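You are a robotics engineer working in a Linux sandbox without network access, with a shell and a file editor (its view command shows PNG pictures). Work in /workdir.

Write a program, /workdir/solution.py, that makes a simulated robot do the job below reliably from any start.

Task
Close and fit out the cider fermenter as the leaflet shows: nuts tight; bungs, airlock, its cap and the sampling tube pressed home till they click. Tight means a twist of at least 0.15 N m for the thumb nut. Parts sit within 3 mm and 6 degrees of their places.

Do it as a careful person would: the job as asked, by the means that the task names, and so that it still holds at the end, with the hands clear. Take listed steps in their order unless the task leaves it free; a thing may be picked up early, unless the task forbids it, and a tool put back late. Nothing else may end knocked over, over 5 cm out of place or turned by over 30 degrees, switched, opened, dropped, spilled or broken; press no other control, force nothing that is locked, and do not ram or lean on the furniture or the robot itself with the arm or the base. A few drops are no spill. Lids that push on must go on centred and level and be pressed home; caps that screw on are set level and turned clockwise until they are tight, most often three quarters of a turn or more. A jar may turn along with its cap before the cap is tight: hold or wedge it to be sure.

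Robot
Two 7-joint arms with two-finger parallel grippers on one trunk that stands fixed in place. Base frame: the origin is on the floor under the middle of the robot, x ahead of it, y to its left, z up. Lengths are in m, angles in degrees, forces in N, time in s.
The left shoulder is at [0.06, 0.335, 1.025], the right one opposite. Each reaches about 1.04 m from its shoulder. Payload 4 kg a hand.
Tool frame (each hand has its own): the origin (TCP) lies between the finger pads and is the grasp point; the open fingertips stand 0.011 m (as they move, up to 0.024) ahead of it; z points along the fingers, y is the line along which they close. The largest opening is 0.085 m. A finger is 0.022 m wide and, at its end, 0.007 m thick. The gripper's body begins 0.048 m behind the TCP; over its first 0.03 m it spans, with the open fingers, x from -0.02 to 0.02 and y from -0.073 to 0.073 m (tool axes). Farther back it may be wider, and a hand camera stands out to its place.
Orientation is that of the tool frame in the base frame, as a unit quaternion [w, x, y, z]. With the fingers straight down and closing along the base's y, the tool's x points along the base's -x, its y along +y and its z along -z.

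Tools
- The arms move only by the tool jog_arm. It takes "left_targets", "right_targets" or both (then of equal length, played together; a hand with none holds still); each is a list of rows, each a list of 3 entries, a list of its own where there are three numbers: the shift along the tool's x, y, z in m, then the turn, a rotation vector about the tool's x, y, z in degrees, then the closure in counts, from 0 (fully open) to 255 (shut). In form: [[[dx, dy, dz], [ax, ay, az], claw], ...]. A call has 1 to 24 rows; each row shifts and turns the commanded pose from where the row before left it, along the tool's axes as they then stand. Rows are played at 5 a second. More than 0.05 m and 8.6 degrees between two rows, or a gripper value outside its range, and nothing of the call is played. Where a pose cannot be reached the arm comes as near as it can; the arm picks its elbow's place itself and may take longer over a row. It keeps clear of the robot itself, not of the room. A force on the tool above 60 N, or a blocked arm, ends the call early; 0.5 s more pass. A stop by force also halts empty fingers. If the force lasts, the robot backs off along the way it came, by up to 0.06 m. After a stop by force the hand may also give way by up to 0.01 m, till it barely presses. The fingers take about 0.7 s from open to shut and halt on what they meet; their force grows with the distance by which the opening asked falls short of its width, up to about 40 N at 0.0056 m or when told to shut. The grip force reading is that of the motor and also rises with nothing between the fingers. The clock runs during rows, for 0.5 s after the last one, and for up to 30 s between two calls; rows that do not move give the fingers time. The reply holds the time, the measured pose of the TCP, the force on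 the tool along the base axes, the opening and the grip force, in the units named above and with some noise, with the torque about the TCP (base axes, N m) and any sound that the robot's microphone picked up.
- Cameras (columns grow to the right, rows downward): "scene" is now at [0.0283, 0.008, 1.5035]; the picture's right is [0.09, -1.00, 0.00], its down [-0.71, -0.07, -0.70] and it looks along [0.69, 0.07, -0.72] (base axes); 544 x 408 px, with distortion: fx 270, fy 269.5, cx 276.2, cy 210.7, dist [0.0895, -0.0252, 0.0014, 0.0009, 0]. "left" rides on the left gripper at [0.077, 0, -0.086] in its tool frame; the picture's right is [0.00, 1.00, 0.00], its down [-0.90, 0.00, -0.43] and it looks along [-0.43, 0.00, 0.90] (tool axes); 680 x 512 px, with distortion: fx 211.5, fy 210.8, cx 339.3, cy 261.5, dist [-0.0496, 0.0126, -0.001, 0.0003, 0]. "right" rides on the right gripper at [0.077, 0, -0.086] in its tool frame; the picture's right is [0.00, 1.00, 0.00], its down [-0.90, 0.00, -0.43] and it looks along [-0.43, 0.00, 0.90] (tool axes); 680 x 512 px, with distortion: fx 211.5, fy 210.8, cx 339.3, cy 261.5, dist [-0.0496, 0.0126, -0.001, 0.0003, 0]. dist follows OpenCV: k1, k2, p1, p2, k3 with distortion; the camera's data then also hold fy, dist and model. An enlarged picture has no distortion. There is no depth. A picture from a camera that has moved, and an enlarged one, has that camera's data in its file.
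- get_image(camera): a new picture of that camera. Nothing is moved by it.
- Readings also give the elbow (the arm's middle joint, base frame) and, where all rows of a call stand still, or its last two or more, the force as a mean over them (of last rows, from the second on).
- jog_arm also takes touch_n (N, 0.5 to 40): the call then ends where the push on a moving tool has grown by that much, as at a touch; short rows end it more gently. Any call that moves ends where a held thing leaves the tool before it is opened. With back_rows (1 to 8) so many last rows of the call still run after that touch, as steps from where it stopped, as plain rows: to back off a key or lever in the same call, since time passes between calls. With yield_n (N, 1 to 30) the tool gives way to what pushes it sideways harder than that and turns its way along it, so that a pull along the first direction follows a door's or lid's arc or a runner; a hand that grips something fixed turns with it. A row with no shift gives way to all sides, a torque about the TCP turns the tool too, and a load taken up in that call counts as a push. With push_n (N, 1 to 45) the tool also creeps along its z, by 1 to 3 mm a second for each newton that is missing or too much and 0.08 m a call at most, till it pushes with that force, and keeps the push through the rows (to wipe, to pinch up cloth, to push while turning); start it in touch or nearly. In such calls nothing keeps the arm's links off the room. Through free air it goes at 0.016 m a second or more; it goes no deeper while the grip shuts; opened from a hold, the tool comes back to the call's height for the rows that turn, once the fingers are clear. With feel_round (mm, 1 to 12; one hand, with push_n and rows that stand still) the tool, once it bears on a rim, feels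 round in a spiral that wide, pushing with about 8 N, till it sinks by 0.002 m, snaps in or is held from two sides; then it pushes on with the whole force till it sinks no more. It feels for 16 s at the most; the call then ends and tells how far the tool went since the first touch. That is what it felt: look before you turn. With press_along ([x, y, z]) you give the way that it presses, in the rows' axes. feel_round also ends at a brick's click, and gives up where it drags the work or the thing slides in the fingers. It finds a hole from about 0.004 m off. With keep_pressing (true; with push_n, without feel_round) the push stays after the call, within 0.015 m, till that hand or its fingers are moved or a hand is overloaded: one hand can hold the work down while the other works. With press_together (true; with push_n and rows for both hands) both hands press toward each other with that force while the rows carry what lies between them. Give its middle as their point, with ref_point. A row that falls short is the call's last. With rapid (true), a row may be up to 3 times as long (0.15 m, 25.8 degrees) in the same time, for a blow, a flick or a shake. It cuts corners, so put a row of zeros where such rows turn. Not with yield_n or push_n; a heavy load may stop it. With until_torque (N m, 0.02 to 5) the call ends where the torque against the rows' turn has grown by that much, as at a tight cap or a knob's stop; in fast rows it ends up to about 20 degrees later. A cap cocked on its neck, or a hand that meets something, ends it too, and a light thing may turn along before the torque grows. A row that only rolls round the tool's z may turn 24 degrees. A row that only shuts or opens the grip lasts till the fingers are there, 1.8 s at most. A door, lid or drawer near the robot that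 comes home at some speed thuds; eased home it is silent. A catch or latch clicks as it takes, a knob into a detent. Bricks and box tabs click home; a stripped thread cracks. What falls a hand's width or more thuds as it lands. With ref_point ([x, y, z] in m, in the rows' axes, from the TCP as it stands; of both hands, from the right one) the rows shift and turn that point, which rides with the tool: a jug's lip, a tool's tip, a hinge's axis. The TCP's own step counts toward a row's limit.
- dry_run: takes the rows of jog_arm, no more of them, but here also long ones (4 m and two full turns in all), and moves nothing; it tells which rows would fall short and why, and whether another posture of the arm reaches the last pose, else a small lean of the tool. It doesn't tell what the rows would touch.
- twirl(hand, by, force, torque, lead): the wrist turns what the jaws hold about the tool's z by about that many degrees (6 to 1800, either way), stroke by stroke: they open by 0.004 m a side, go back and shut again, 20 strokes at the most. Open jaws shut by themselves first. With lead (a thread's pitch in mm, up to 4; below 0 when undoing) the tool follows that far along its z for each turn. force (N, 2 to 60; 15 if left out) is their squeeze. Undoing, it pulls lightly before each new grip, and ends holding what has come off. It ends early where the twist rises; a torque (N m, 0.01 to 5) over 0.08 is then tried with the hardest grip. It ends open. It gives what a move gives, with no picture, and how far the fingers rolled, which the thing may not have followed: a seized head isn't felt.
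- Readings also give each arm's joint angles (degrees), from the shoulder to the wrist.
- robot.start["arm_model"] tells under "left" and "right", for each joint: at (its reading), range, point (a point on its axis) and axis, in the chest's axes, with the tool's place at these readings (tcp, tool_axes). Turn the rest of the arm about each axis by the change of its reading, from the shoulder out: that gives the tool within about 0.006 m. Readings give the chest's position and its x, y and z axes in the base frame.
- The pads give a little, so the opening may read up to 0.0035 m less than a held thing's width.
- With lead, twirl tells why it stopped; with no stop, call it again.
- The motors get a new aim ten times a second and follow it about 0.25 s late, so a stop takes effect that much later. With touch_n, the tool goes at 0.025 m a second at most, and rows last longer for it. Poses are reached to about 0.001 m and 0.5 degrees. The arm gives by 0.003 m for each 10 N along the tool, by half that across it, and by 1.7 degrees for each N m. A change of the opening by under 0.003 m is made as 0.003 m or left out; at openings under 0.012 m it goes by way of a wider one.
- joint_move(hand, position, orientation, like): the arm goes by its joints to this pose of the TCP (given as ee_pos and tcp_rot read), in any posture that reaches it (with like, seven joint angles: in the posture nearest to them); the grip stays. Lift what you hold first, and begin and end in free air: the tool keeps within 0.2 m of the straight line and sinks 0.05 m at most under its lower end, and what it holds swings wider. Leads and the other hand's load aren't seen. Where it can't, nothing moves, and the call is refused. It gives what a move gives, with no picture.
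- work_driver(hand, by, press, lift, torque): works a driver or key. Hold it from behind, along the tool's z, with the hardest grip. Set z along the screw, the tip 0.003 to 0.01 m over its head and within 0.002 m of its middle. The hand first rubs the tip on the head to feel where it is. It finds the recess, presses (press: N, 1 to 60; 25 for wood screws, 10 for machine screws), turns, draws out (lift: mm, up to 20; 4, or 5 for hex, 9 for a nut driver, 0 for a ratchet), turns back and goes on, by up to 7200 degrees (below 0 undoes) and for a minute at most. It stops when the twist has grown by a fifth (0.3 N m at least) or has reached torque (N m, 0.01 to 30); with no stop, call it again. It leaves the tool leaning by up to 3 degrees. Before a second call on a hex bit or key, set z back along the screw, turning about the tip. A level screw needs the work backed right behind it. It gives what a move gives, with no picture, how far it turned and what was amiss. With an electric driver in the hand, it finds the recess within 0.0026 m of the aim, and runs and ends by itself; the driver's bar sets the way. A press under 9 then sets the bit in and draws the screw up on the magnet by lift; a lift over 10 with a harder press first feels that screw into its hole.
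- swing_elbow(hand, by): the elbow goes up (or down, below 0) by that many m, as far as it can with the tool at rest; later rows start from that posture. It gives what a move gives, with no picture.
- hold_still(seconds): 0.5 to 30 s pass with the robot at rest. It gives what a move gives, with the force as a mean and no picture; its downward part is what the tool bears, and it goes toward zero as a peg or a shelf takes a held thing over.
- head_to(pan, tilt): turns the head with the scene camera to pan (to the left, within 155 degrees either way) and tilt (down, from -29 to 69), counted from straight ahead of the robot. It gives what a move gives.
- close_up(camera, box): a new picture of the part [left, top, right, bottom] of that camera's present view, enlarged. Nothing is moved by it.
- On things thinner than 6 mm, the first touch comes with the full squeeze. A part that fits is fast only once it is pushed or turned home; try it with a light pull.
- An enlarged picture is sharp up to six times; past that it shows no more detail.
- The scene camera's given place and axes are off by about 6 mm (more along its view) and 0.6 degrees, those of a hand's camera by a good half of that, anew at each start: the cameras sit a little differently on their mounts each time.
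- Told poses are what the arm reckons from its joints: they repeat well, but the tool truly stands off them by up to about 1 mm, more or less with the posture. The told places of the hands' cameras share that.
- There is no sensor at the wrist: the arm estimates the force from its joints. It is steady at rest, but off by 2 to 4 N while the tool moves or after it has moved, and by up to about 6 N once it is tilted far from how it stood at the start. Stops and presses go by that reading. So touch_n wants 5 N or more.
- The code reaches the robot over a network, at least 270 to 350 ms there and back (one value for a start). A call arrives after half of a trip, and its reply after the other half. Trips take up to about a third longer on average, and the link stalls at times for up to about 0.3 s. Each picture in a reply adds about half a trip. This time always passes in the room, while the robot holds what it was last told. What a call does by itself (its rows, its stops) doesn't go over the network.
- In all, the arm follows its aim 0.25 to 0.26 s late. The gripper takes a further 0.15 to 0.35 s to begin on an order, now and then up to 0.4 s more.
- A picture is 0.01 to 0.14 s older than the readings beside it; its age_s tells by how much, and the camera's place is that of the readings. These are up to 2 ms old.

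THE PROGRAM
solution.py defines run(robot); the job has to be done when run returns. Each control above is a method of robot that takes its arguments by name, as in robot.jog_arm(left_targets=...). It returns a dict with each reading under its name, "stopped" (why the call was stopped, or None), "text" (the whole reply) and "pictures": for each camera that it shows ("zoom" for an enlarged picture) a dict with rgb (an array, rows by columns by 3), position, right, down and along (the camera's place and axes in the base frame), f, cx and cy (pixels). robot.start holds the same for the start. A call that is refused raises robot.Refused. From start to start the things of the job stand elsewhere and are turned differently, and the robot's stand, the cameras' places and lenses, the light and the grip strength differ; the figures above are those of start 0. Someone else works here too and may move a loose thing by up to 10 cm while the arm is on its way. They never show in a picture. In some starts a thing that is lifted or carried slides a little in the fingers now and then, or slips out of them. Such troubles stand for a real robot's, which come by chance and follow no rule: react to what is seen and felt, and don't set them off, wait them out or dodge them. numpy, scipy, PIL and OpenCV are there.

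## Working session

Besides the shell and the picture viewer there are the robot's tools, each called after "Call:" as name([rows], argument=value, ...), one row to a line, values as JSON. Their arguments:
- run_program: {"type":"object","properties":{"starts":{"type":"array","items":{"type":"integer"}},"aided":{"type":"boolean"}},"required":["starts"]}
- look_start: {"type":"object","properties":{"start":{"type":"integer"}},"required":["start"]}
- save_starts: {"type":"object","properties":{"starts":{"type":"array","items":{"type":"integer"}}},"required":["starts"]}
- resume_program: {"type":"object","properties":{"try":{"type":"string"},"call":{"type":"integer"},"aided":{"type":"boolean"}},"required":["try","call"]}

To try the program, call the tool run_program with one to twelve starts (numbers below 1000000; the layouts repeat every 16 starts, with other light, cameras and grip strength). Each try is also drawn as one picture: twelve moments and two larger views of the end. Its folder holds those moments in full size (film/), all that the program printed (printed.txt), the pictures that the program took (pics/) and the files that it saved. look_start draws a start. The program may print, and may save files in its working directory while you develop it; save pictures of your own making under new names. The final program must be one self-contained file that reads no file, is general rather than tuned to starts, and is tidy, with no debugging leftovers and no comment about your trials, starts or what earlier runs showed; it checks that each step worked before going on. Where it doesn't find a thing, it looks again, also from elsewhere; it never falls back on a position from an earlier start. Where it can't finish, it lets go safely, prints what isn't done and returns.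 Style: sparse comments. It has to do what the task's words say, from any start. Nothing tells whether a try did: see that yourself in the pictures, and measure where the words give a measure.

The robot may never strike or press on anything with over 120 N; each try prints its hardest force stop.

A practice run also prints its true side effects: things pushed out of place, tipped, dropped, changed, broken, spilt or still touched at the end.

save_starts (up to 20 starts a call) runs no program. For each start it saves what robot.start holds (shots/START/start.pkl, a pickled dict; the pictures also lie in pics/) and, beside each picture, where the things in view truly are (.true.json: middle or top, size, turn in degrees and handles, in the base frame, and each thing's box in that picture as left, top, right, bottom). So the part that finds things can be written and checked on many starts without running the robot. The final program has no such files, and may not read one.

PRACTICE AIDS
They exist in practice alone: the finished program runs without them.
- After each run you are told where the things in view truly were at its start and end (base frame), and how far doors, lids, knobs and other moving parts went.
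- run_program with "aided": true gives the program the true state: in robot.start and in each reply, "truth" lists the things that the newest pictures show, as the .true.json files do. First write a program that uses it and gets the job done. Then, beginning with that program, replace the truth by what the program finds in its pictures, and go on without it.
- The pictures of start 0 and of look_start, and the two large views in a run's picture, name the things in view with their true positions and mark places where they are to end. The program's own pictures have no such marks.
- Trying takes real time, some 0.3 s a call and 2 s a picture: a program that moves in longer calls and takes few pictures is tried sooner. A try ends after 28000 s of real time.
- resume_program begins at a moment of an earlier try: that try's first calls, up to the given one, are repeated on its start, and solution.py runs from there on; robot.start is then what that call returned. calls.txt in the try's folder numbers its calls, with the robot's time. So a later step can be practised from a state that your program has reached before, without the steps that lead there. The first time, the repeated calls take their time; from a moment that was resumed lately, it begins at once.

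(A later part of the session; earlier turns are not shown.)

```bash
cd /workdir && cat src/f_rig.py src/g_paths.py src/h_grips.py
```

```text
# ---------------------------------------------------------------- the robot

def fingertip(gap):
    """How far the fingertips stand ahead of the TCP."""
    return 0.024 - 0.057 + np.sqrt(0.057 ** 2 - (gap / 2 - 0.006) ** 2)


class Gripper:
    """Boxes round the fingers, the palm, the camera and the wrist, in the tool frame."""

    solid = True

    def __init__(self, gap, camera=True, tip=None):
        g, tip = gap / 2, fingertip(gap) if tip is None else tip
        finger = [[-0.011, g, tip - 0.038, 0.011, g + 0.007, tip],
                  [-0.0075, g + 0.007, tip - 0.036, 0.0075, g + 0.0135, tip - 0.008],
                  [-0.0135, g + 0.002, tip - 0.052, 0.0135, g + 0.018, tip - 0.034],
                  [-0.0195, g - 0.004, tip - 0.078, 0.0195, g + 0.027, tip - 0.048]]
        boxes = np.array(finger + [[a, -e, c, d, -b, f] for a, b, c, d, e, f in finger])
        body = [[-0.02, -0.063 - g / 4, -0.105, 0.02, 0.063 + g / 4, -0.05],
                [-0.036, -0.043, -0.15, 0.036, 0.043, -0.08],
                [-0.058, -0.025, -0.125, -0.02, 0.025, -0.076],
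                [-0.045, -0.045, -0.35, 0.045, 0.045, -0.14]]
        lens = [[0.02, -0.025, -0.13, 0.102, 0.025, -0.076], [0.02, -0.048, -0.175, 0.085, 0.048, -0.128]]
        boxes = np.vstack([boxes, body] + lens * camera)
        self.centres, self.halves = (boxes[:, :3] + boxes[:, 3:]) / 2, (boxes[:, 3:] - boxes[:, :3]) / 2
        signs = np.array([[x, y, z] for x in (-1, 1) for y in (-1, 1) for z in (-1, 1)])
        self.corners = self.centres[:, None] + self.halves[:, None] * signs

    def tightness(self, points, strictness=1.0):
        """Zero if the points are well clear of the hand, more as they come close, and infinite if they are in its way."""
        points = points[(np.abs(points[:, 1]) < 0.1) & (points[:, 2] < 0.04) & (np.abs(points[:, 0] - 0.02) < 0.1)]
        out = np.maximum(np.abs(points[:, None] - self.centres) - self.halves, 0)
        least = np.array([1.5, 1.2, 2, 2.5] * 2 + [4, 6, 6, 8, 6, 8])[:len(self.centres)] / 1000 * strictness
        share = (np.sqrt(np.einsum("ijk,ijk->ij", out, out).min(0, initial=1.0)) / least).min()
        return np.inf if share < 1 else 1.5 * max(1 - (share - 1) / 3, 0) ** 2

    def skin(self):
        points = []
        for centre, half in zip(self.centres, self.halves):
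            counts = (half * 2 / (0.003 if half[1] < 0.016 else 0.008)).astype(int) + 2
            grid = np.stack(np.meshgrid(*[np.linspace(-1, 1, n) for n in counts]), -1).reshape(-1, 3)
            points.append(centre + half * grid[np.abs(grid).max(1) == 1])
        return np.vstack(points)

    def hides(self, points, eye):
        rays = (eye - points)[:, None] + 1e-12
        a = (self.centres - self.halves - 0.0005 - points[:, None]) / rays
        b = (self.centres + self.halves + 0.0005 - points[:, None]) / rays
        enter, leave = np.minimum(a, b).max(-1), np.maximum(a, b).min(-1)
        return ((enter < leave) & (leave > 0) & (enter < 1)).any(1)


def hand_balls(gap):
    """Balls (x, y, z, radius) that cover the hand, in the tool frame."""
    g, tip = gap / 2, fingertip(gap)
    half = [[0, g + 0.004, tip - 0.01, 0.015], [0, g + 0.008, tip - 0.032, 0.018], [0, g + 0.012, tip - 0.06, 0.026],
            [0, 0.045, -0.08, 0.033], [0.06, 0.025, -0.15, 0.036]]
    middle = [[0, 0, z, 0.05] for z in (-0.1, -0.135, -0.175, -0.22, -0.265, -0.31)]
    middle += [[0.078, 0, -0.1, 0.034], [-0.04, 0, -0.1, 0.034]]
    return np.array([[x, side * y, z, r] for x, y, z, r in half for side in (1, -1)] + middle)


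class Rig:
    """The robot's controls, in poses of the base frame."""

    def __init__(self, robot):
        self.robot, self.state, self.clicked = robot, robot.start, False
        self.arms = {hand: Arm(hand, robot.start) for hand in HANDS}
        self.claw = {hand: 0 for hand in HANDS}
        self.aims = {hand: self.tool(hand) for hand in HANDS}
        self.lenses = robot.start["pictures"]
        self.mounts = {camera: np.eye(4) for camera in self.lenses}
        self.whites = {camera: None for camera in self.lenses}

    def call(self, name, **arguments):
        try:
            reply = getattr(self.robot, name)(**arguments)
        except self.robot.Refused as refusal:
            raise Refusal(f"{name} was refused: {refusal}") from None
        if "time" in reply:
            self.state = reply
        self.clicked |= bool(re.search("heard:.*(snap|click)", reply["text"]))
        return reply

    def tool(self, hand):
        w, x, y, z = self.state[hand + "_tcp_rot"]
        return pose(Rotation.from_quat([x, y, z, w]).as_matrix(), self.state[hand + "_ee_pos"])

    def joints(self, hand):
        return np.array(self.state[hand + "_joint angles"], float)

    def gap(self, hand):
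        return float(self.state[hand + "_finger_gap"])

    def force(self, hand):
        return np.array(self.state[hand + "_wrist_force"], float)

    def rows(self, hand, path, step):
        A, rows = self.aims[hand], []
        for B in path:
            D = inv(A) @ B
            if norm(D[:3, 3]) > 0.2:
                raise Trouble(f"the {hand} hand is far from where it should be")
            count = int(max(norm(D[:3, 3]) / step, np.degrees(norm(rotvec(D[:3, :3]))) / 8)) + 1
            stops = [between(A, B, k / count) for k in range(count + 1)]
            for D in (inv(P) @ Q for P, Q in zip(stops, stops[1:])):
                rows.append([D[:3, 3].tolist(), np.degrees(rotvec(D[:3, :3])).tolist(), self.claw[hand]])
            A = B
        return rows

    def play(self, hand, rows, **options):
        """Plays rows, and keeps track of the commanded pose from which the next ones will count."""
        for k in range(0, len(rows), 24):
            reply = self.call("jog_arm", **{hand + "_targets": rows[k:k + 24]}, **options)
            for shift, turn, _ in rows[k:k + 24]:
                self.aims[hand] = self.aims[hand] @ pose(Rotation.from_rotvec(turn, degrees=True).as_matrix(), shift)
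            if reply["stopped"] or {"push_n", "yield_n"} & set(options):
                self.aims[hand] = self.tool(hand)
            if reply["stopped"]:
                break
        return reply

    def still(self, hand, count):
        return [[[0, 0, 0], [0, 0, 0], self.claw[hand]]] * count

    def slide(self, hand, *path, step=0.04, **options):
        return self.play(hand, self.rows(hand, path, step), **options)

    def settle(self, hand, T, step=0.02):
        """Goes to a pose in free air, and makes up for what the arm fell short."""
        for _ in range(3):
            reply = self.slide(hand, T, step=step)
            off = inv(self.tool(hand)) @ T
            there = norm(off[:3, 3]) < 0.0012 and norm(rotvec(off[:3, :3])) < 0.01
            self.aims[hand] = between(self.aims[hand], self.tool(hand), 0.25 if there else 0.8)
            if reply["stopped"] or there:
                break
        if reply["stopped"] or norm(off[:3, 3]) > 0.003:
            raise Trouble(f"the {hand} hand did not get to its place ({reply['stopped']})")

    def open_to(self, hand, gap):
        self.claw[hand] = int(np.clip(round(255 * (1 - gap / MAX_GAP)), 0, 255))
        return self.play(hand, self.still(hand, 2))

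    def swing(self, hand, T, joints):
        x, y, z, w = Rotation.from_matrix(T[:3, :3]).as_quat()
        reply = self.call("joint_move", hand=hand, position=T[:3, 3].tolist(), orientation=[w, x, y, z], like=joints.tolist())
        self.aims[hand] = self.tool(hand) if reply["stopped"] else T.copy()
        return reply

    def camera_pose(self, camera):
        if camera in HANDS:
            return self.tool(camera) @ pose(CAMERA_AXES, CAMERA_AT)
        lens = self.lenses[camera]
        return pose(np.column_stack([lens[k] for k in ("right", "down", "along")]), lens["position"])

    def picture(self, camera, points, border=0.01):
        """An enlarged view round the points."""
        lens, X = self.lenses[camera], apply(inv(self.camera_pose(camera)), np.atleast_2d(points))
        xy = X[:, :2] / np.maximum(X[:, 2:], 0.01)
        r2 = np.minimum(np.sum(xy ** 2, 1, keepdims=True), 3.5)
        uv = [lens["cx"], lens["cy"]] + lens["f"] * xy * (1 + lens["dist"][0] * r2 + lens["dist"][1] * r2 ** 2)
        size, middle = np.array(lens["rgb"].shape[1::-1]), (uv.min(0) + uv.max(0)) / 2
        if X[:, 2].min() < 0.02 or np.any((middle < 0) | (middle > size)):
            raise Trouble(f"the {camera} camera does not see the place")
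        share = np.clip(((np.ptp(uv, axis=0) + 2 * lens["f"] * border / X[:, 2].mean()) / size).max(), 1 / 6, 0.95)
        corner = np.clip(middle - share * size / 2, 0, size * (1 - share))
        box = [int(v) for v in (*corner, *(corner + share * size))]
        picture = self.call("close_up", camera=camera, box=box)["pictures"]["zoom"]
        hands = [(Gripper(self.gap(hand), hand != camera), self.tool(hand)) for hand in HANDS]
        return View(camera, picture, self.mounts[camera], hands, self.whites[camera])

    def pictures(self, cameras, points, border=0.01):
        """Views from those of the cameras that see the points."""
        views = []
        for camera in cameras:
            with suppress(Trouble):
                views.append(self.picture(camera, points, border))
        return views


# ---------------------------------------------------------------- getting about

class Thing:
    def __init__(self, name, shape, T):
        self.name, self.shape, self.T = name, shape, T

    @property
    def points(self):
        return apply(self.T, self.shape.skin(0.004))

    @property
    def middle(self):
        return apply(self.T, self.shape.middle)


class Mover(Rig):
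    """Moves the arms so that they keep off the table and what stands on it."""

    MARGIN = 0.025

    def __init__(self, robot):
        super().__init__(robot)
        self.things, self.clutter, self.table = {}, {"cloth": np.zeros((0, 3))}, None
        self.held = {hand: None for hand in HANDS}
        self.claims = {hand: [] for hand in HANDS}
        self.dice, self.strictness, self.tried, self.disturbed = np.random.default_rng(0), 1.0, [], False

    def obstacles(self, *without, fine=False):
        clouds = [apply(t.T, t.shape.skin(0.002 if fine and t.shape.round else 0.004)) for name, t in self.things.items() if name not in without]
        return np.vstack(clouds + [points for name, points in self.clutter.items() if name not in without] + [np.zeros((1, 3))])

    def balls(self, hand, joints, gap=None, fingers=True):
        """Centres and radii of balls that cover the arm and its load, in each posture."""
        T, elbow, wrist = self.arms[hand].forward(joints)
        balls = hand_balls(self.gap(hand) if gap is None else gap)[0 if fingers else 8:]
        if self.held[hand] and fingers:
            load = self.held[hand].points
            load = load[np.unique(np.round(load / 0.012), axis=0, return_index=True)[1]]
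            balls = np.vstack([balls, np.column_stack([load, np.full(len(load), 0.004)])])
        shoulder = self.arms[hand].shoulder
        links = [wrist + s * (elbow - wrist) for s in np.linspace(0.15, 1, 6)] + [elbow + s * (shoulder - elbow) for s in (0.2, 0.4)]
        centres = np.concatenate([apply(T, balls[:, :3]), np.stack(links, 1)], 1)
        return centres, np.concatenate([balls[:, 3], np.full(len(links), 0.055)])

    def busy(self, hand):
        return bool(self.held[hand] or self.claims[hand])

    def room_for(self, hand, aside=False, without=(), alone=False):
        """A function that tells how much room the arm has in each of some postures.

        The other arm counts as parked if this one is to be alone, or if it is idle and may be set aside."""
        tree = cKDTree(self.obstacles(*without), balanced_tree=False, compact_nodes=False)
        other = OTHER[hand]
        postures = [self.parking(other)[1]] if alone or (aside and not self.busy(other)) else [self.joints(other), *self.claims[other]]
        others, sizes = self.balls(other, np.array(postures))
        others, sizes = others.reshape(-1, 3), np.tile(sizes, len(postures))

        def room(joints, gap=None, fingers=True):
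            centres, radii = self.balls(hand, joints, gap, fingers)
            free = np.minimum(tree.query(centres, distance_upper_bound=0.1)[0], 0.1)
            free = np.minimum(free, centres[..., 2] - self.table)
            apart = cdist(centres.reshape(-1, 3), others) - sizes
            free = np.minimum(free, apart.min(1).reshape(free.shape) - 0.015)
            trunk = np.maximum(centres[..., 0] - 0.15, np.abs(centres[..., 1]) - 0.2)
            return (np.minimum(free, trunk) - radii).min(1)
        return room

    def way(self, hand, goal, detour):
        """A short clear way through a net of random postures, or None."""
        arm, room = self.arms[hand], self.room_for(hand)
        ends = np.array([self.joints(hand), goal])
        places, spare = arm.forward(ends)[0][:, :3, 3], room(ends)
        edge = min(*places[:, 0], 0.6) - 0.02 if self.held[hand] else -1

        def clear(postures):
            tcp = arm.forward(postures)[0][:, :3, 3]
            need = np.minimum((spare + 0.25 * cdist(tcp, places)).min(1) - 0.003, self.MARGIN)
            return (room(postures) > need) & (tcp[:, 0] > edge)

        def passable(a, b):
            postures = np.linspace(a, b, int(np.abs(b - a).max() / 2.5) + 2)
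            return clear(postures[2::6]).all() and clear(postures).all() if len(postures) > 2 else True

        if not detour and passable(*ends):
            return [goal]
        for spread in (12, 25, 35):
            shares = np.clip(self.dice.uniform(-0.4, 1.4, (260, 1)), 0, 1)
            nodes = ends[0] + shares * (goal - ends[0])
            nodes += (self.parking(hand)[1] - nodes) * self.dice.uniform(0, 1, (260, 1)) ** 4 * (spread > 12)
            nodes += spread * self.dice.uniform(0.2, 1, (260, 1)) * self.dice.normal([0, -0.6, 0, 0, 0, 0, 0], 1, (260, 7))
            nodes = np.clip(nodes, arm.limits[:, 0] + 6, arm.limits[:, 1] - 6)
            nodes = np.vstack([ends, nodes[clear(nodes)][:130]])
            lengths, known = cdist(nodes, nodes, "chebyshev") + 0.2 * cdist(nodes, nodes, "cityblock") + 15, set()
            lengths[0, 1] = 0
            for _ in range(400):
                before, chain = dijkstra(lengths, indices=0, return_predecessors=True)[1], [1]
                while chain[-1] > 0:
                    chain.append(before[chain[-1]])
                if chain[-1] < 0:
                    break
                for b, a in zip(chain, chain[1:]):
                    if (a, b) not in known and not passable(nodes[a], nodes[b]):
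                        lengths[a, b] = lengths[b, a] = 0
                        break
                    known.add((a, b))
                else:
                    return list(nodes[chain[-2::-1]])

    def legs(self, hand, a, b):
        """Splits a straight way in joint space into legs that stay near their chords."""
        tcp = self.arms[hand].forward(np.linspace(a, b, 15))[0][:, :3, 3]
        if norm(tcp - np.linspace(tcp[0], tcp[-1], 15)).max() < 0.14 and tcp[:, 2].min() > min(tcp[0, 2], tcp[-1, 2]) - 0.03:
            return [b]
        return self.legs(hand, a, (a + b) / 2) + self.legs(hand, (a + b) / 2, b)

    def stride(self, hand, T, goal):
        """One leg of a way; a leg that the robot does not accept whole is gone in halves."""
        start, before = self.joints(hand), self.tool(hand)
        half = (start + goal) / 2
        try:
            stopped = self.swing(hand, T, goal)["stopped"]
        except Refusal:
            if np.abs(goal - half).max() < 8:
                raise
            self.stride(hand, self.arms[hand].forward(half)[0], half)
            return self.stride(hand, T, goal)
        if stopped and re.search("force|blocked", stopped):
            with suppress(Refusal):
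                self.swing(hand, before, start)
            self.disturbed = True
            raise JarLost(f"the {hand} arm met something on its way")
        if stopped:
            raise Trouble(f"the {hand} arm was stopped on its way: {stopped}")

    def travel(self, hand, T, goal=None, alone=False):
        """Moves through joint space; the other arm makes way if it has to."""
        arm = self.arms[hand]
        if goal is None:
            goal, cost = (x[0] for x in arm.solve(T, self.joints(hand)))
            if not np.isfinite(cost):
                raise NoWay(f"the {hand} hand cannot reach its goal")
        if not alone and not self.busy(OTHER[hand]):
            way = np.linspace(self.joints(hand), goal, 12)[2:]
            if np.any(self.room_for(hand)(way) < np.minimum(self.room_for(hand, True)(way) - 0.001, self.MARGIN)):
                self.park(OTHER[hand])
        for attempt in range(4):
            start = self.joints(hand)
            way = self.way(hand, goal, attempt > 0)
            if way is None:
                break
            stops = [q for a, b in zip([start] + way, way) for q in self.legs(hand, a, b)]
            with suppress(Refusal):
                for q in stops[:-1]:
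                    self.stride(hand, arm.forward(q)[0], q)
                return self.stride(hand, T, goal)
        raise NoWay(f"no clear way for the {hand} arm")

    def look(self, hand, target, sights, distances, spread=0.0, faults=None):
        """Brings the hand's camera to look at the target along one of the sights; faults weigh against each."""
        sights = np.atleast_2d(sights)
        faults = np.zeros(len(sights)) if faults is None else faults
        half = np.degrees(np.arctan(spread / min(distances)))
        poses, costs = [], []
        for line, fault in zip(sights, faults):
            base = rot(line, np.arange(0, 360, 30.0)) @ tool_axes(azimuth(line), angle(line, -UP))
            for aim in np.unique(np.clip([0, 20, 40], half - 18, max(40 - half, half - 18))):
                R = base @ rot([0, 1, 0], aim)
                poses += [pose(R, target - d * line - R @ CAMERA_AT) for d in distances]
                costs += [np.full(len(R), fault + 4 * (d - distances[0])) for d in distances]
        poses = np.vstack(poses)
        joints, cost = self.arms[hand].solve(poses, self.joints(hand))
        cost += np.concatenate(costs)
        cost += 3 * np.maximum(-poses[:, 1, 3] * SIDE[hand], 0) + 1.5 * np.maximum(poses[:, 2, 2], 0)
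        ranks, room, found = np.argsort(cost)[:np.isfinite(cost).sum()], self.room_for(hand, True), {}
        while len(ranks) and cost[ranks[0]] < min(found.values(), default=np.inf):
            some, ranks = ranks[:300], ranks[300:]
            spare = room(joints[some], MAX_GAP)
            some, spare = some[spare > self.MARGIN], spare[spare > self.MARGIN]
            if len(some):
                blocked = self.room_for(hand)(joints[some], MAX_GAP) < self.MARGIN
                found.update(zip(some, cost[some] + 1.5 * blocked + 1.5 * np.maximum(1 - spare / 0.06, 0)))
        for _ in range(3):
            if found:
                best = min(found, key=found.get)
                try:
                    return self.travel(hand, poses[best], joints[best])
                except NoWay:
                    found = {k: cost for k, cost in found.items() if np.abs(joints[k] - joints[best]).max() > 35}
        raise NoWay(f"the {hand} hand finds no place to look from")

    def parking(self, hand):
        T = pose(tool_axes(-15.0 * SIDE[hand], 35.0), [0.5, 0.52 * SIDE[hand], self.table + 0.36])
        return T, self.arms[hand].solve(T)[0][0]

    def park(self, hand):
        T, joints = self.parking(hand)
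        if np.abs(self.joints(hand) - joints).max() > 8:
            self.travel(hand, T, joints, alone=True)


# ---------------------------------------------------------------- choosing grips

SPINS = pose(rot(UP, np.arange(0, 360, 15.0)))
PLAY = 0.005


def backed(T, by):
    return shifted(T, -by * T[..., :3, 2])


class Grips:
    """Ways to take a part between the pads: tool poses in the part's frame, their widths and their faults."""

    def __init__(self, G, width, cost, kind):
        self.G, self.width, self.cost, self.kind = G, width, cost, kind
        corners = np.array([[x * a, y * b, -c] for a, b, c in ((11, 7, 0), (11, 7, 36), (7.5, 13.5, 8)) for x in (-1, 1) for y in (-1, 1)]) / 1000
        self.tips = corners + np.sign(corners) * (0, 1, 0) * (width[:, None, None] / 2 + PLAY) + UP * fingertip(width)[:, None, None]

    def only(self, chosen):
        return Grips(self.G[chosen], self.width[chosen], self.cost[chosen], self.kind[chosen])

    def lowest(self):
        return (self.tips @ self.G[:, 2, :3, None])[..., 0].min(1) + self.G[:, 2, 3]

    @classmethod
    def on_bands(cls, shape, bands):
        tilts = [0, 5, 10, 15, 20, 27, 35, 45, 60, 75, 90, 105, 120, 135, 150, 165] if shape.round else [0, 8, 14, 20, 28]
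        tilts += [-t for t in tilts[1:]] + [180] * shape.round
        asides, depths = (0, -3, 3, -6, 6, -10, 10, -14, 14), (-5, -3, -1, 0.5, 2, 3.5, 5, 7, 9, 12, 15)
        offsets, found = np.array([[x, 0, -d] for x in asides for d in depths]) / 1000, []
        for band in np.array([[*b, 0, 0][:5] for b in bands]) / 1000:
            length, width, centre = band[1] - band[0], band[2], np.array([*band[3:], band[:2].mean()])
            for tilt in tilts:
                R = tool_axes(0.0, float(tilt))
                x, _, z = np.moveaxis(offsets[:, None] + np.linspace(-0.5, 0.5, 40)[:, None] * length * R[2], -1, 0)
                inside = np.minimum(0.011 - np.abs(x), np.minimum(-z, 0.034 + z))
                contact = length * np.clip(0.5 + inside / 0.001, 0, 1).mean(1)
                cost = 2.5 * np.maximum(1 - contact / 0.014, 0) ** 2 + np.maximum(1 - inside.max(1) / 0.007, 0) ** 2 + np.abs(offsets[:, 0]) * 10
                G = pose(R, -(offsets + UP * fingertip(width)) @ R.T)
                order = [k for k in np.argsort(cost) if contact[k] > 0.004 and inside[k].max() > 0.003 and (shape.round or not offsets[k, 0])]
                for spun in pose(p=centre) @ SPINS[:1 if shape.round else None]:
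                    levers = 0 if shape.round else 25 * abs((shape.middle * (1, 0.5, 1) - centre) @ spun[:3, 0])
                    kind = len(found) and found[-1][3] + 1
                    found += [(spun @ G[k], width, cost[k] + levers, kind) for k in order]
        return cls(*map(np.array, zip(*found)))


class Site:
    """How well a hand can hold a part at one pose, for each grip and each spin about the part's axis."""

    def __init__(self, mover, hand, grips, thing, lift, floor, without):
        self.arm, self.grips, self.thing, self.strictness = mover.arms[hand], grips, thing, mover.strictness
        self.tools = thing.T @ SPINS[:None if thing.shape.round else 1] @ grips.G[:, None]
        self.cloud = mover.obstacles(*without, fine=True)
        self.cloud = self.cloud[norm(self.cloud - thing.middle) < 0.3]
        tips = grips.tips[:, None] @ np.swapaxes(self.tools[..., :3, :3], -1, -2) + self.tools[..., None, :3, 3]
        low = (tips[..., 2] - floor(tips)).min(-1)
        slack = np.minimum(self.arm.slack(self.tools), self.arm.slack(shifted(self.tools, lift)))
        self.cost = 0.8 * np.maximum(1 - low / 0.004, 0) ** 2 + np.maximum(1 - slack / 0.03, 0) ** 2
        self.cost[(low < 0.0012) | (slack < 0.004)] = np.inf
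        for failed in mover.tried:
            apart = np.sqrt(np.sum((self.tools - failed)[..., :3, :3] ** 2, (-1, -2)))
            self.cost += 2 * np.maximum(1 - apart / 0.7, 0) * (norm((self.tools - failed)[..., :3, 3]) < 0.02)
        self.joints = np.zeros((grips.kind.max(initial=0) + 1, self.cost.shape[1], 7))
        faults = np.full(self.joints.shape[:2], np.inf)
        rows, spins = np.nonzero(np.isfinite(self.cost))
        first = np.unique(grips.kind[rows] * len(SPINS) + spins, return_index=True)[1]
        if len(first):
            rows, spins = rows[first], spins[first]
            joints, cost = self.arm.solve(self.tools[rows, spins])
            lifted, more = self.arm.solve(shifted(self.tools[rows, spins], lift), joints[:, None])
            room = mover.room_for(hand, without=without, alone=True)(joints, fingers=False)
            cost = (cost + more) / 2 + np.maximum(1 - room / 0.02, 0) ** 2 * 0.5
            cost[(room < -0.004) | (np.abs(lifted - joints).max(1) > 50)] = np.inf
            self.joints[grips.kind[rows], spins], faults[grips.kind[rows], spins] = joints, cost
        self.cost += faults[grips.kind]

    def best(self, k, strictness=1.0):
        """Cost, tool pose and joint angles of the best spin at which the hand is clear of everything."""
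        width, found = self.grips.width[k], (np.inf, None, None)
        hand = Gripper(width + 2 * PLAY, tip=fingertip(width))
        for s in np.argsort(self.cost[k])[:8]:
            if self.cost[k, s] < found[0]:
                cost = self.cost[k, s] + hand.tightness(apply(inv(self.tools[k, s]), self.cloud), strictness * self.strictness)
                if cost < found[0]:
                    found = (cost, self.tools[k, s], self.joints[self.grips.kind[k], s])
        return found


def ranked(grips, sites, tries=70, patience=3):
    """Grips that suit all these sites, the best first, each with what the sites make of it."""
    hope, found = grips.cost + sum(site.cost.min(1) for site in sites), []
    for _ in range(tries if len(hope) else 0):
        k = hope.argmin()
        if hope[k] == np.inf or (len(found) > patience and hope[k] > min(f[0] for f in found) + 0.3):
            break
        hope[k] = np.inf
        hope[grips.kind == grips.kind[k]] += 0.12 if patience < tries else 0.4
        outcomes = []
        if Gripper(grips.width[k] + 0.002).tightness(apply(inv(grips.G[k]), sites[0].thing.shape.skin(0.004)), 0.3) == np.inf:
            continue
        for site in sites:
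            outcomes.append(site.best(k))
            if outcomes[-1][0] == np.inf:
                break
        else:
            found.append((grips.cost[k] + sum(o[0] for o in outcomes), k, outcomes))
    return sorted(found, key=lambda f: f[0])
```

```bash
cd /workdir && cat src/i_eyes.py
```

```text
# ---------------------------------------------------------------- knowing where things are

class Eyes(Mover):
    """Keeps track of the things on the table."""

    BOARDS = ("lid board", "airlock board")
    PLAINEST_FIRST = (*BOARDS, "lid", "seal ring", "red bung", "blue bung", "yellow bung", "airlock cap", "bell", *NUTS,
                      "sampling tube", "airlock body", "thermometer")

    def __init__(self, robot):
        super().__init__(robot)
        self.shapes, self.fitted, self.lifted = make_shapes(), [], set()
        self.posts = {name: Shape(*self.shapes[name].pieces[1:]) for name in self.BOARDS}
        self.table = 0.74

    def floor(self, P, margin=0.002):
        """The height of the table or of a board under these points."""
        level = np.full(P.shape[:-1], self.table)
        for name in self.BOARDS:
            if name in self.things:
                level[np.all(np.abs(apply(inv(self.things[name].T), P)[..., :2]) < BOARD_HALF + margin, -1)] = self.table + BOARD
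        return level

    def supports(self, name):
        """The levels on which a thing may rest, each with a test of where it extends."""
        def on_table(P):
            return (P[:, 0] > 0.47) & (P[:, 0] < 1.05) & (np.abs(P[:, 1]) < 0.66)

        def on_jar(P):
            return norm((P - self.things["jar"].T[:3, 3])[:, :2]) < 0.09

        def on_cloth(P):
            return cdist(P[:, :2], self.clutter["cloth"][::5, :2]).min(1, initial=1) < 0.01

        if name in (*self.BOARDS, "jar", *self.fitted):
            return [(self.table + LID_LEVEL * (name in self.fitted), on_table)]
        if name == "lid":
            found, top = [(self.table + 0.022, on_table), (self.table + 0.005, on_table)], LID_LEVEL + 0.01
        else:
            found = [(self.table, lambda P: on_table(P) & (self.floor(P, -0.015) == self.table)),
                     (self.table + BOARD, lambda P: self.floor(P, 0.015) > self.table)]
            top = LID_LEVEL + LID_PLATE + 0.003 if "lid" in self.fitted else SEAT + 0.002
        return found + [(self.table + top, on_jar), (self.table + 0.02, on_cloth)] * (name in self.lifted)

    def screen(self, views, *without):
        """Tells the views what may hide the things that are looked for."""
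        others = [(self.posts.get(name, t.shape), t.T) for name, t in self.things.items() if name not in without]
        for view in views:
            view.screens = view.hands + others

    def showing(self, views, shape, T, count=4):
        """The views that show most of a shape at that pose."""
        points = apply(T, shape.skin(0.004))
        points = points[::len(points) // 40 + 1]
        shares = np.array([view.shows(points).mean() for view in views])
        return [views[k] for k in np.argsort(-shares, kind="stable")[:count] if shares[k] > 0.25]

    def try_pose(self, name, T, views, reach=0.006, upright=False):
        """Fits a thing to the views from a first guess, and rates the result by its edges, its colours and how much of it shows."""
        shape = self.shapes[name]
        views = self.showing(views, shape, T, 4 if shape.round else 6)
        if not views:
            return None
        tilts = not upright and (shape.round or name in self.lifted)
        T = home_in(shape, T, views, reach, tilts)
        ties = doubt(0.005, 15 if tilts else 1 if name in self.fittings else 0.1, 0.1 if shape.round else 3, T[:3, :3])
        fit = Fit(shape, T, views, ties, reaches=(2, 1.5, 1, 0.7))
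        if name in ("bell", "airlock cap") and mouth_sign(views, shape, fit.T) < 0:
            fit = Fit(shape, fit.T @ pose(rot([1, 0, 0], 180.0), UP * shape.height), views, ties, reaches=(1, 0.7))
        coloured, shown = np.sum([np.hstack(agreement(view, shape, fit.T[None], 0.002, True)[1:]) for view in views], 0)
        fit.colour = coloured / max(shown, 0.3)
        fit.merit = fit.share * colour_factor(fit.colour) * min(0.35 + 0.5 * shown, 1) * (1.04 if upright else 1)
        if name in self.BOARDS:
            fit.merit *= min(0.3 + 2.5 * Fit(self.posts[name], fit.T, views, doubt(0.002, 0.1, 0.5), (2, 1.5, 1)).share, 1)
        return fit

    def is_free(self, name, fit):
        """A find has to rest on something, and be no other thing."""
        low = apply(fit.T, fit.shape.skin(0.004))[:, 2].min() - self.table
        if not -0.012 < low < (0.25 if name in self.lifted else 0.03):
            return False
        place = apply(fit.T, fit.shape.main.middle)
        return all(norm(apply(t.T, t.shape.main.middle) - place) > 0.6 * min(t.shape.main.radius, fit.shape.main.radius) + 0.003
                   for other, t in self.things.items() if other not in (name, *self.BOARDS) and t.shape.round and fit.shape.round)

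    def try_guesses(self, name, found, views):
        """The best fit from some guesses at one place; where the likeliest attitudes do not convince, others are tried."""
        shape = self.shapes[name]
        poses = distinct(shape, found, 16 if shape.round else 5)
        if name in self.BOARDS:
            poses = [T @ pose(rot(UP, a)) for T in poses[:1] for a in (0, 90, 180, 270)]
        fits = [self.try_pose(name, T, views) for T in poses[:4]]
        if shape.round:
            standing = [f for f in found if abs(f[1][2, 2]) > 0.999 and f[0] > 0.6 * max(merit for merit, _ in found)]
            fits += [self.try_pose(name, T, views, 0.004, True) for T in distinct(shape, standing, 2)]
        if 0.15 < max((f.merit for f in fits if f), default=0) < 0.55:
            fits += [self.try_pose(name, T, views) for T in poses[4:]]
        fits = [f for f in fits if f and f.merit > 0.33 and self.is_free(name, f)]
        top = max((f.merit for f in fits), default=0)
        return max((f for f in fits if f.merit > 0.75 * top), key=lambda f: (f.merit - 0.25) * np.mean(f.lengths), default=None)

    def search_by_stem(self, name, views):
        """Bare metal takes on the colours round it, so a lying stem is also looked for as a line."""
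        shape, rated = self.shapes[name], []
        for _, T in sorted((f for view in views for f in along_lines(view, shape, self.floor)), key=lambda f: -f[0])[:80]:
            near = self.showing(views, shape, T, 3)
            rated.append((likelihood(near, shape, T[None], 0.003)[0] if near else 0, T))
        fits = [self.try_pose(name, T, views) for _, T in sorted(rated, key=lambda f: -f[0])[:10]]
        return [f for f in fits if f and f.merit > 0.33 and self.is_free(name, f)]

    def search(self, name, views):
        """Looks for a thing all over these views and notes it down if it is there."""
        shape, supports, best = self.shapes[name], self.supports(name), None
        self.things.pop(name, None)
        self.screen(views)
        places = [(self.showing(views, shape, pose(p=spot - shape.main.middle), 3), spot) for spot in spots(views, shape, supports, 10 if shape.round else 3)]
        places = [(len(near) / (len(near) + 1), guesses(near, shape, spot, supports)) for near, spot in places if near]
        for _, found in sorted(places, key=lambda p: -p[0] * max((merit for merit, _ in p[1]), default=0))[:4]:
            fit = self.try_guesses(name, found, views)
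            if fit and (best is None or fit.merit > best.merit):
                best = fit
            if best and best.merit > 0.58:
                break
        if name == "thermometer" and not (best and best.merit > 0.58):
            best = max(filter(None, [best, *self.search_by_stem(name, views)]), key=lambda f: f.merit, default=None)
        if best:
            self.things[name] = Thing(name, shape, best.T)
        return best

    def map_clutter(self, views):
        """Notes where things lie that are no part of the job: low ones such as a cloth, and upright sheets."""
        self.screen(views)
        cell, images = 0.006, []
        for view in views:
            free = ~view.covered([(s, T) for s, T in view.screens if s.solid])
            known = np.max([view.like(colour) for colour in ("wood", "board", "orange")], 0)
            width = int(0.012 / view.pixel(view.on_level(view.size / 2, self.table))) | 1
            strange = cv2.blur((1 - known) * free, (width, width)) > 0.35
            paper = view.patches(ndimage.binary_opening(free & (view.like("white") > 0.5), iterations=2), self.table, 0.005)
            images.append(255 * np.dstack([strange & free, paper & free, free]).astype(np.uint8))
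        clouds = {"cloth": [np.zeros((0, 3))], "sheet": [np.zeros((0, 3))]}
        for k, rise in enumerate(np.arange(0.004, 0.056, 0.008)):
            strange, paper, seen = np.moveaxis(sum(v.laid_flat(image, self.table + rise, cell) for v, image in zip(views, images)), -1, 0)
            labels, count = ndimage.label(ndimage.binary_opening((seen > 1) & (strange > 0.7 * seen), iterations=2))
            for mask in (labels == n + 1 for n in range(count)):
                sheet = paper[mask].sum() > 0.3 * seen[mask].sum()
                if mask.sum() * cell ** 2 > 0.003 and not (sheet and k):
                    mask = ndimage.binary_dilation(ndimage.binary_fill_holes(mask))
                    if rise < 0.05:
                        mask &= ~ndimage.binary_erosion(mask, iterations=1 if sheet else 3)
                    xy = MAP_CORNER + np.argwhere(mask) * cell
                    xy = xy[(xy[:, 0] > 0.56) & (np.abs(xy[:, 1]) < 0.62)]
                    for z in np.arange(0.005, 0.36, 0.015) if sheet else [rise]:
                        clouds["sheet" if sheet else "cloth"].append(np.column_stack([xy, np.full(len(xy), self.table + z)]))
        self.clutter = {name: np.vstack(points) for name, points in clouds.items()}

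    def rough_jars(self, view):
        """Likely poses of the jar in one wide view."""
        shape, hues = self.shapes["jar"], view.hues()
        bright = hues[hues[..., 2] > np.percentile(hues[..., 2], 40)]
        warmth = bright[:, 0] + bright[:, 1]
        view.white = self.whites[view.camera] = np.median(bright[warmth < np.percentile(warmth, 4)], 0)
        levels = [(self.table + dz, lambda P: (P[:, 0] > 0.45) & (P[:, 0] < 1.0)) for dz in (0, -0.04, 0.04)]
        found = [guesses([view], shape, spot, levels) for spot in spots([view], shape, levels[:1], 8)]
        found = sorted(found, key=lambda some: -max((merit for merit, _ in some), default=0))[:3]
        poses = [home_in(shape, T, [view], 0.008, False) for some in found for T in distinct(shape, some, 2)]
        fits = [Fit(shape, T, [view], doubt(0.02, 0.7, 5), (6, 4, 3, 2), slack=10, search=0.015) for T in poses]
        return [view.T @ inv(fit.poses[0]) @ fit.T for fit in sorted(fits, key=lambda f: -f.share)[:2]]

    def find_jar(self):
        shape = self.shapes["jar"]
        tries = (("scene", 0.0), ("scene", 0.25), ("scene", -0.25), ("left", 0.1), ("right", -0.1))
        wide = (view for camera, y in tries for view in self.pictures([camera], [0.7, y, self.table + SEAT], 0.25))
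        roughs = ((view.camera, T) for view in wide for T in self.rough_jars(view))
        for rough, close in ((T, view) for camera, T in roughs for view in self.pictures([camera], apply(T, UP * SEAT), 0.12)):
            starts = [rough @ pose(rot(UP, a)) for a in (0, -4, 4, -8, 8, 90, 180, 270)]
            fit = max((Fit(shape, T, [close], doubt(0.02, 0.7, 5), (4, 3, 2, 1.2, 0.7), slack=10, search=0.02) for T in starts),
                      key=lambda f: f.share)
            if fit.share > 0.5 * self.strictness ** 0.5:
                place = apply(close.T @ inv(fit.poses[0]) @ fit.T, UP * SEAT) - UP * SEAT
                self.things["jar"] = Thing("jar", shape, pose(rot(UP, azimuth(fit.T[:3, 0])), place))
                self.table = place[2]
                return
        raise Trouble("the jar was not found")

    def calibrate(self):
        """Finds the jar, the table and the seats of the hands' cameras from several views of the jar's top."""
        jar, views = self.things["jar"], []
        top, turns, slants = apply(jar.T, UP * SEAT), np.array([0, 20, -20, 0, 40, 40]), np.array([0, 0, 0, 12, 12, 25])
        for hand in HANDS:
            for towards, slant, distance in ((10, 35, 0.27), (0, 5, 0.24), (-70, 35, 0.3)):
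                lines = sight((towards - turns) * SIDE[hand], slant + slants)
                with suppress(NoWay):
                    self.look(hand, top, lines, [distance, distance + 0.04], 0.09, np.abs(turns) / 20 + slants / 6)
                    views.append(self.picture(hand, top, 0.1))
            if not any(view.camera == hand for view in views):
                raise Trouble(f"the {hand} hand gets no view of the jar")
        return self.seat_cameras(views)

    def seat_cameras(self, views):
        jar = self.things["jar"]
        for reach in (0.025, 0.012, 0.006):
            tries = [(dict(self.mounts), jar.T @ pose(rot(UP, a))) for a in (0, -3.5, 3.5)]
            tries = [(Fit(jar.shape, T, views, doubt(0.015, 0.05, 3), (4, 3, 2, 1.5, 1, 0.7, 0.5, 0.5), mounts=mounts, search=reach), mounts)
                     for mounts, T in tries]
            fit, mounts = max(tries, key=lambda t: t[0].share)
            jar.T = fit.T
            if min(fit.shares) > 0.6:
                break
        if np.median(fit.shares) < 0.45:
            raise Trouble("the hands' cameras do not make out the jar")
        self.mounts, self.table = mounts, fit.T[2, 3]
        seat = apply(jar.T, 0.055 * heading(np.arange(0, 360, 10.0)) + UP * SEAT)
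        for hand in HANDS:
            self.whites[hand] = np.median([sample(v.hues(), v.project(seat)[None])[0] for v in fit.keep().views if v.camera == hand], (0, 1))
        return fit

    def sweep(self, x, y, radius=0.19, turn=0, height=0.01):
        """Two views of a patch of the table, from either side."""
        centre, views = np.array([x, y, self.table + height]), []
        hand = self.free_hand(centre)
        sides = sorted((-65 + turn, 65 + turn), key=lambda a: -sight(a, 25) @ (centre - self.tool(hand)[:3, 3]))
        for towards in sides:
            lines = sight(towards + np.array([0, -25, 25, 0]), np.array([25, 25, 25, 35]))
            with suppress(NoWay):
                self.look(hand, centre, lines, [2.1 * radius, 2.4 * radius], radius, np.array([0, 0.3, 0.3, 0.3]))
                views.append(self.picture(hand, centre, radius))
        return views

    def survey_table(self, turn=0, views=()):
        """Looks the whole table over: for what has moved, for what is still missing, and for what else lies about."""
        patches = ((0.62, 0.14), (0.85, 0.14), (0.82, 0.42), (0.62, 0.44))
        views = [*views, *[view for side in (-1, 1) for x, y in patches for view in self.sweep(x, y * side, turn=turn)]]
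        if not views:
            raise Trouble("the hands get no view of the table")
        for name in self.BOARDS:
            if name in self.things:
                self.screen(views, name)
                fits = [self.try_pose(name, self.things[name].T, views, reach) for reach in (0.002, 0.012)]
                fit = max((f for f in fits if f and f.merit > 0.45), key=lambda f: f.merit, default=None)
                self.things[name].T = fit.T if fit else self.things[name].T
        missed = list(self.gone(views))
        for name in self.PLAINEST_FIRST:
            if name in missed or name not in (*self.things, *[load.name for load in self.held.values() if load]):
                self.search(name, views)
        self.map_clutter(views)
        self.disturbed = False

    def watch(self, hand, thing, slants, distances, spread, unlike=(), target=None):
        """A view of a thing from where little hides it, and from another side than some earlier views."""
        target = thing.middle if target is None else target
        towards, slant = (a.ravel() for a in np.meshgrid(np.arange(0, 360, 20.0), slants))
        lines, other, faults = sight(towards, slant), OTHER[hand], []
        screens = [(self.posts.get(t.name, t.shape), t.T) for t in self.things.values()
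                   if t.name != thing.name and norm(t.middle - target) < t.shape.radius + 0.15]
        screens += [(Gripper(self.gap(other)), self.tool(other))] * bool(self.held[other])
        for line in lines:
            eye = target - distances[0] * line
            P = apply(thing.T, thing.shape.sketch(apply(inv(thing.T), eye))[0][::2])
            hidden = np.any([shape.hides(apply(inv(T), P), apply(inv(T), eye)) for shape, T in screens] + [P[:, 0] < 0], 0)
            alike = max((abs(line @ unit(target - view.eye)) for view in unlike), default=0)
            against_trunk = angle(line * (1, 1, 0), -target * (1, 1, 0)) < 40 and target[0] < 0.65
            faults.append(3 * np.average(hidden, weights=(norm(P - target) + 0.01) ** -2) + 12 * max(alike - 0.5, 0) ** 2 + 2 * against_trunk)
        self.look(hand, target, lines, distances, spread, faults + self.dice.uniform(0, 0.2 + 3 * (1 - self.strictness), len(lines)))
        return self.picture(hand, target, spread)

    def free_hand(self, place):
        hand = "left" if place[1] > 0.02 else "right"
        return OTHER[hand] if self.held[hand] else hand

    def gone(self, views, *without):
        """The loose things that these views should show, but do not."""
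        for name, thing in list(self.things.items()):
            if name not in (*without, *self.BOARDS, "jar", *self.fitted):
                self.screen(views, name)
                near = [v for v in views if norm(v.eye - thing.middle) < 0.5 and v.shows(thing.points[::20]).mean() > 0.6]
                fit = self.try_pose(name, thing.T, near, 0.003, abs(thing.T[2, 2]) > 0.999)
                if fit and fit.merit < 0.15:
                    yield name

    def find(self, name, last=None):
        """Looks for a thing round its last place, and then all over the table."""
        views, turn = [], self.dice.uniform(-25, 25)
        if last is not None:
            by_jar = name in self.lifted and norm((last - self.things["jar"].T[:3, 3])[:2]) < 0.15
            for more, height in [(20, SEAT)] * bool(by_jar) + [(0, 0.01), (40, 0.01)]:
                views += self.sweep(*np.clip(last[:2], (0.58, -0.46), (0.88, 0.46)), 0.16, turn + more, height)
                fit = views and self.search(name, views)
                if fit and fit.merit > 0.45:
                    return
        for more in (25, -25):
            self.things.pop(name, None)
            self.survey_table(turn + more, views)
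            if name in self.things:
                return
        raise Trouble(f"the {name} was not found")

    def follow_jar(self):
        """Finds the jar anew, with all that is on it."""
        name = "lid" if "lid" in self.fitted else "jar"
        for turn in (0, 40):
            views = self.sweep(*self.things["jar"].T[:2, 3], 0.17, turn, SEAT)
            group = {n: self.things.pop(n) for n in ("jar", *self.fitted)}
            fit = self.search(name, views)
            self.things.update(group)
            if fit and fit.merit > 0.45:
                before = group[name].T
                move = pose(rot(UP, azimuth(fit.T[:3, 0])), [*fit.T[:2, 3], before[2, 3]]) @ inv(before)
                for thing in group.values():
                    thing.T = move @ thing.T
                return
        raise JarLost("the jar was not found again")

    def locate(self, name):
        """Takes a close look at a thing from two sides."""
        for _ in range(3):
            if self.disturbed:
                self.survey_table(self.dice.uniform(-25, 25))
            if name not in self.things:
                self.find(name)
            thing, views = self.things[name], []
            spread = thing.shape.radius + 0.035
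            near = max(0.17, 2 * spread)
            for _ in range(2):
                views.append(self.watch(self.free_hand(thing.middle), thing, (20, 35, 50), [near, near + 0.04, near + 0.09], spread, views))
            self.screen(views, name)
            before = self.try_pose(name, thing.T, views, 0.004, abs(thing.T[2, 2]) > 0.999)
            fit = self.search(name, views)
            rival = fit.merit * (1.02 if norm(self.things[name].middle - thing.middle) < 0.015 else 0.7) if fit else 0
            if before and before.merit > max(0.36, rival):
                fit, self.things[name] = before, Thing(name, thing.shape, before.T)
            if fit is None:
                self.find(name, thing.middle)
            elif norm(self.things[name].middle - thing.middle) < 0.025:
                for other in list(self.gone(views, name)):
                    with suppress(Trouble):
                        self.find(other, self.things[other].middle)
                return fit
        raise Trouble(f"the {name} could not be made out")
```

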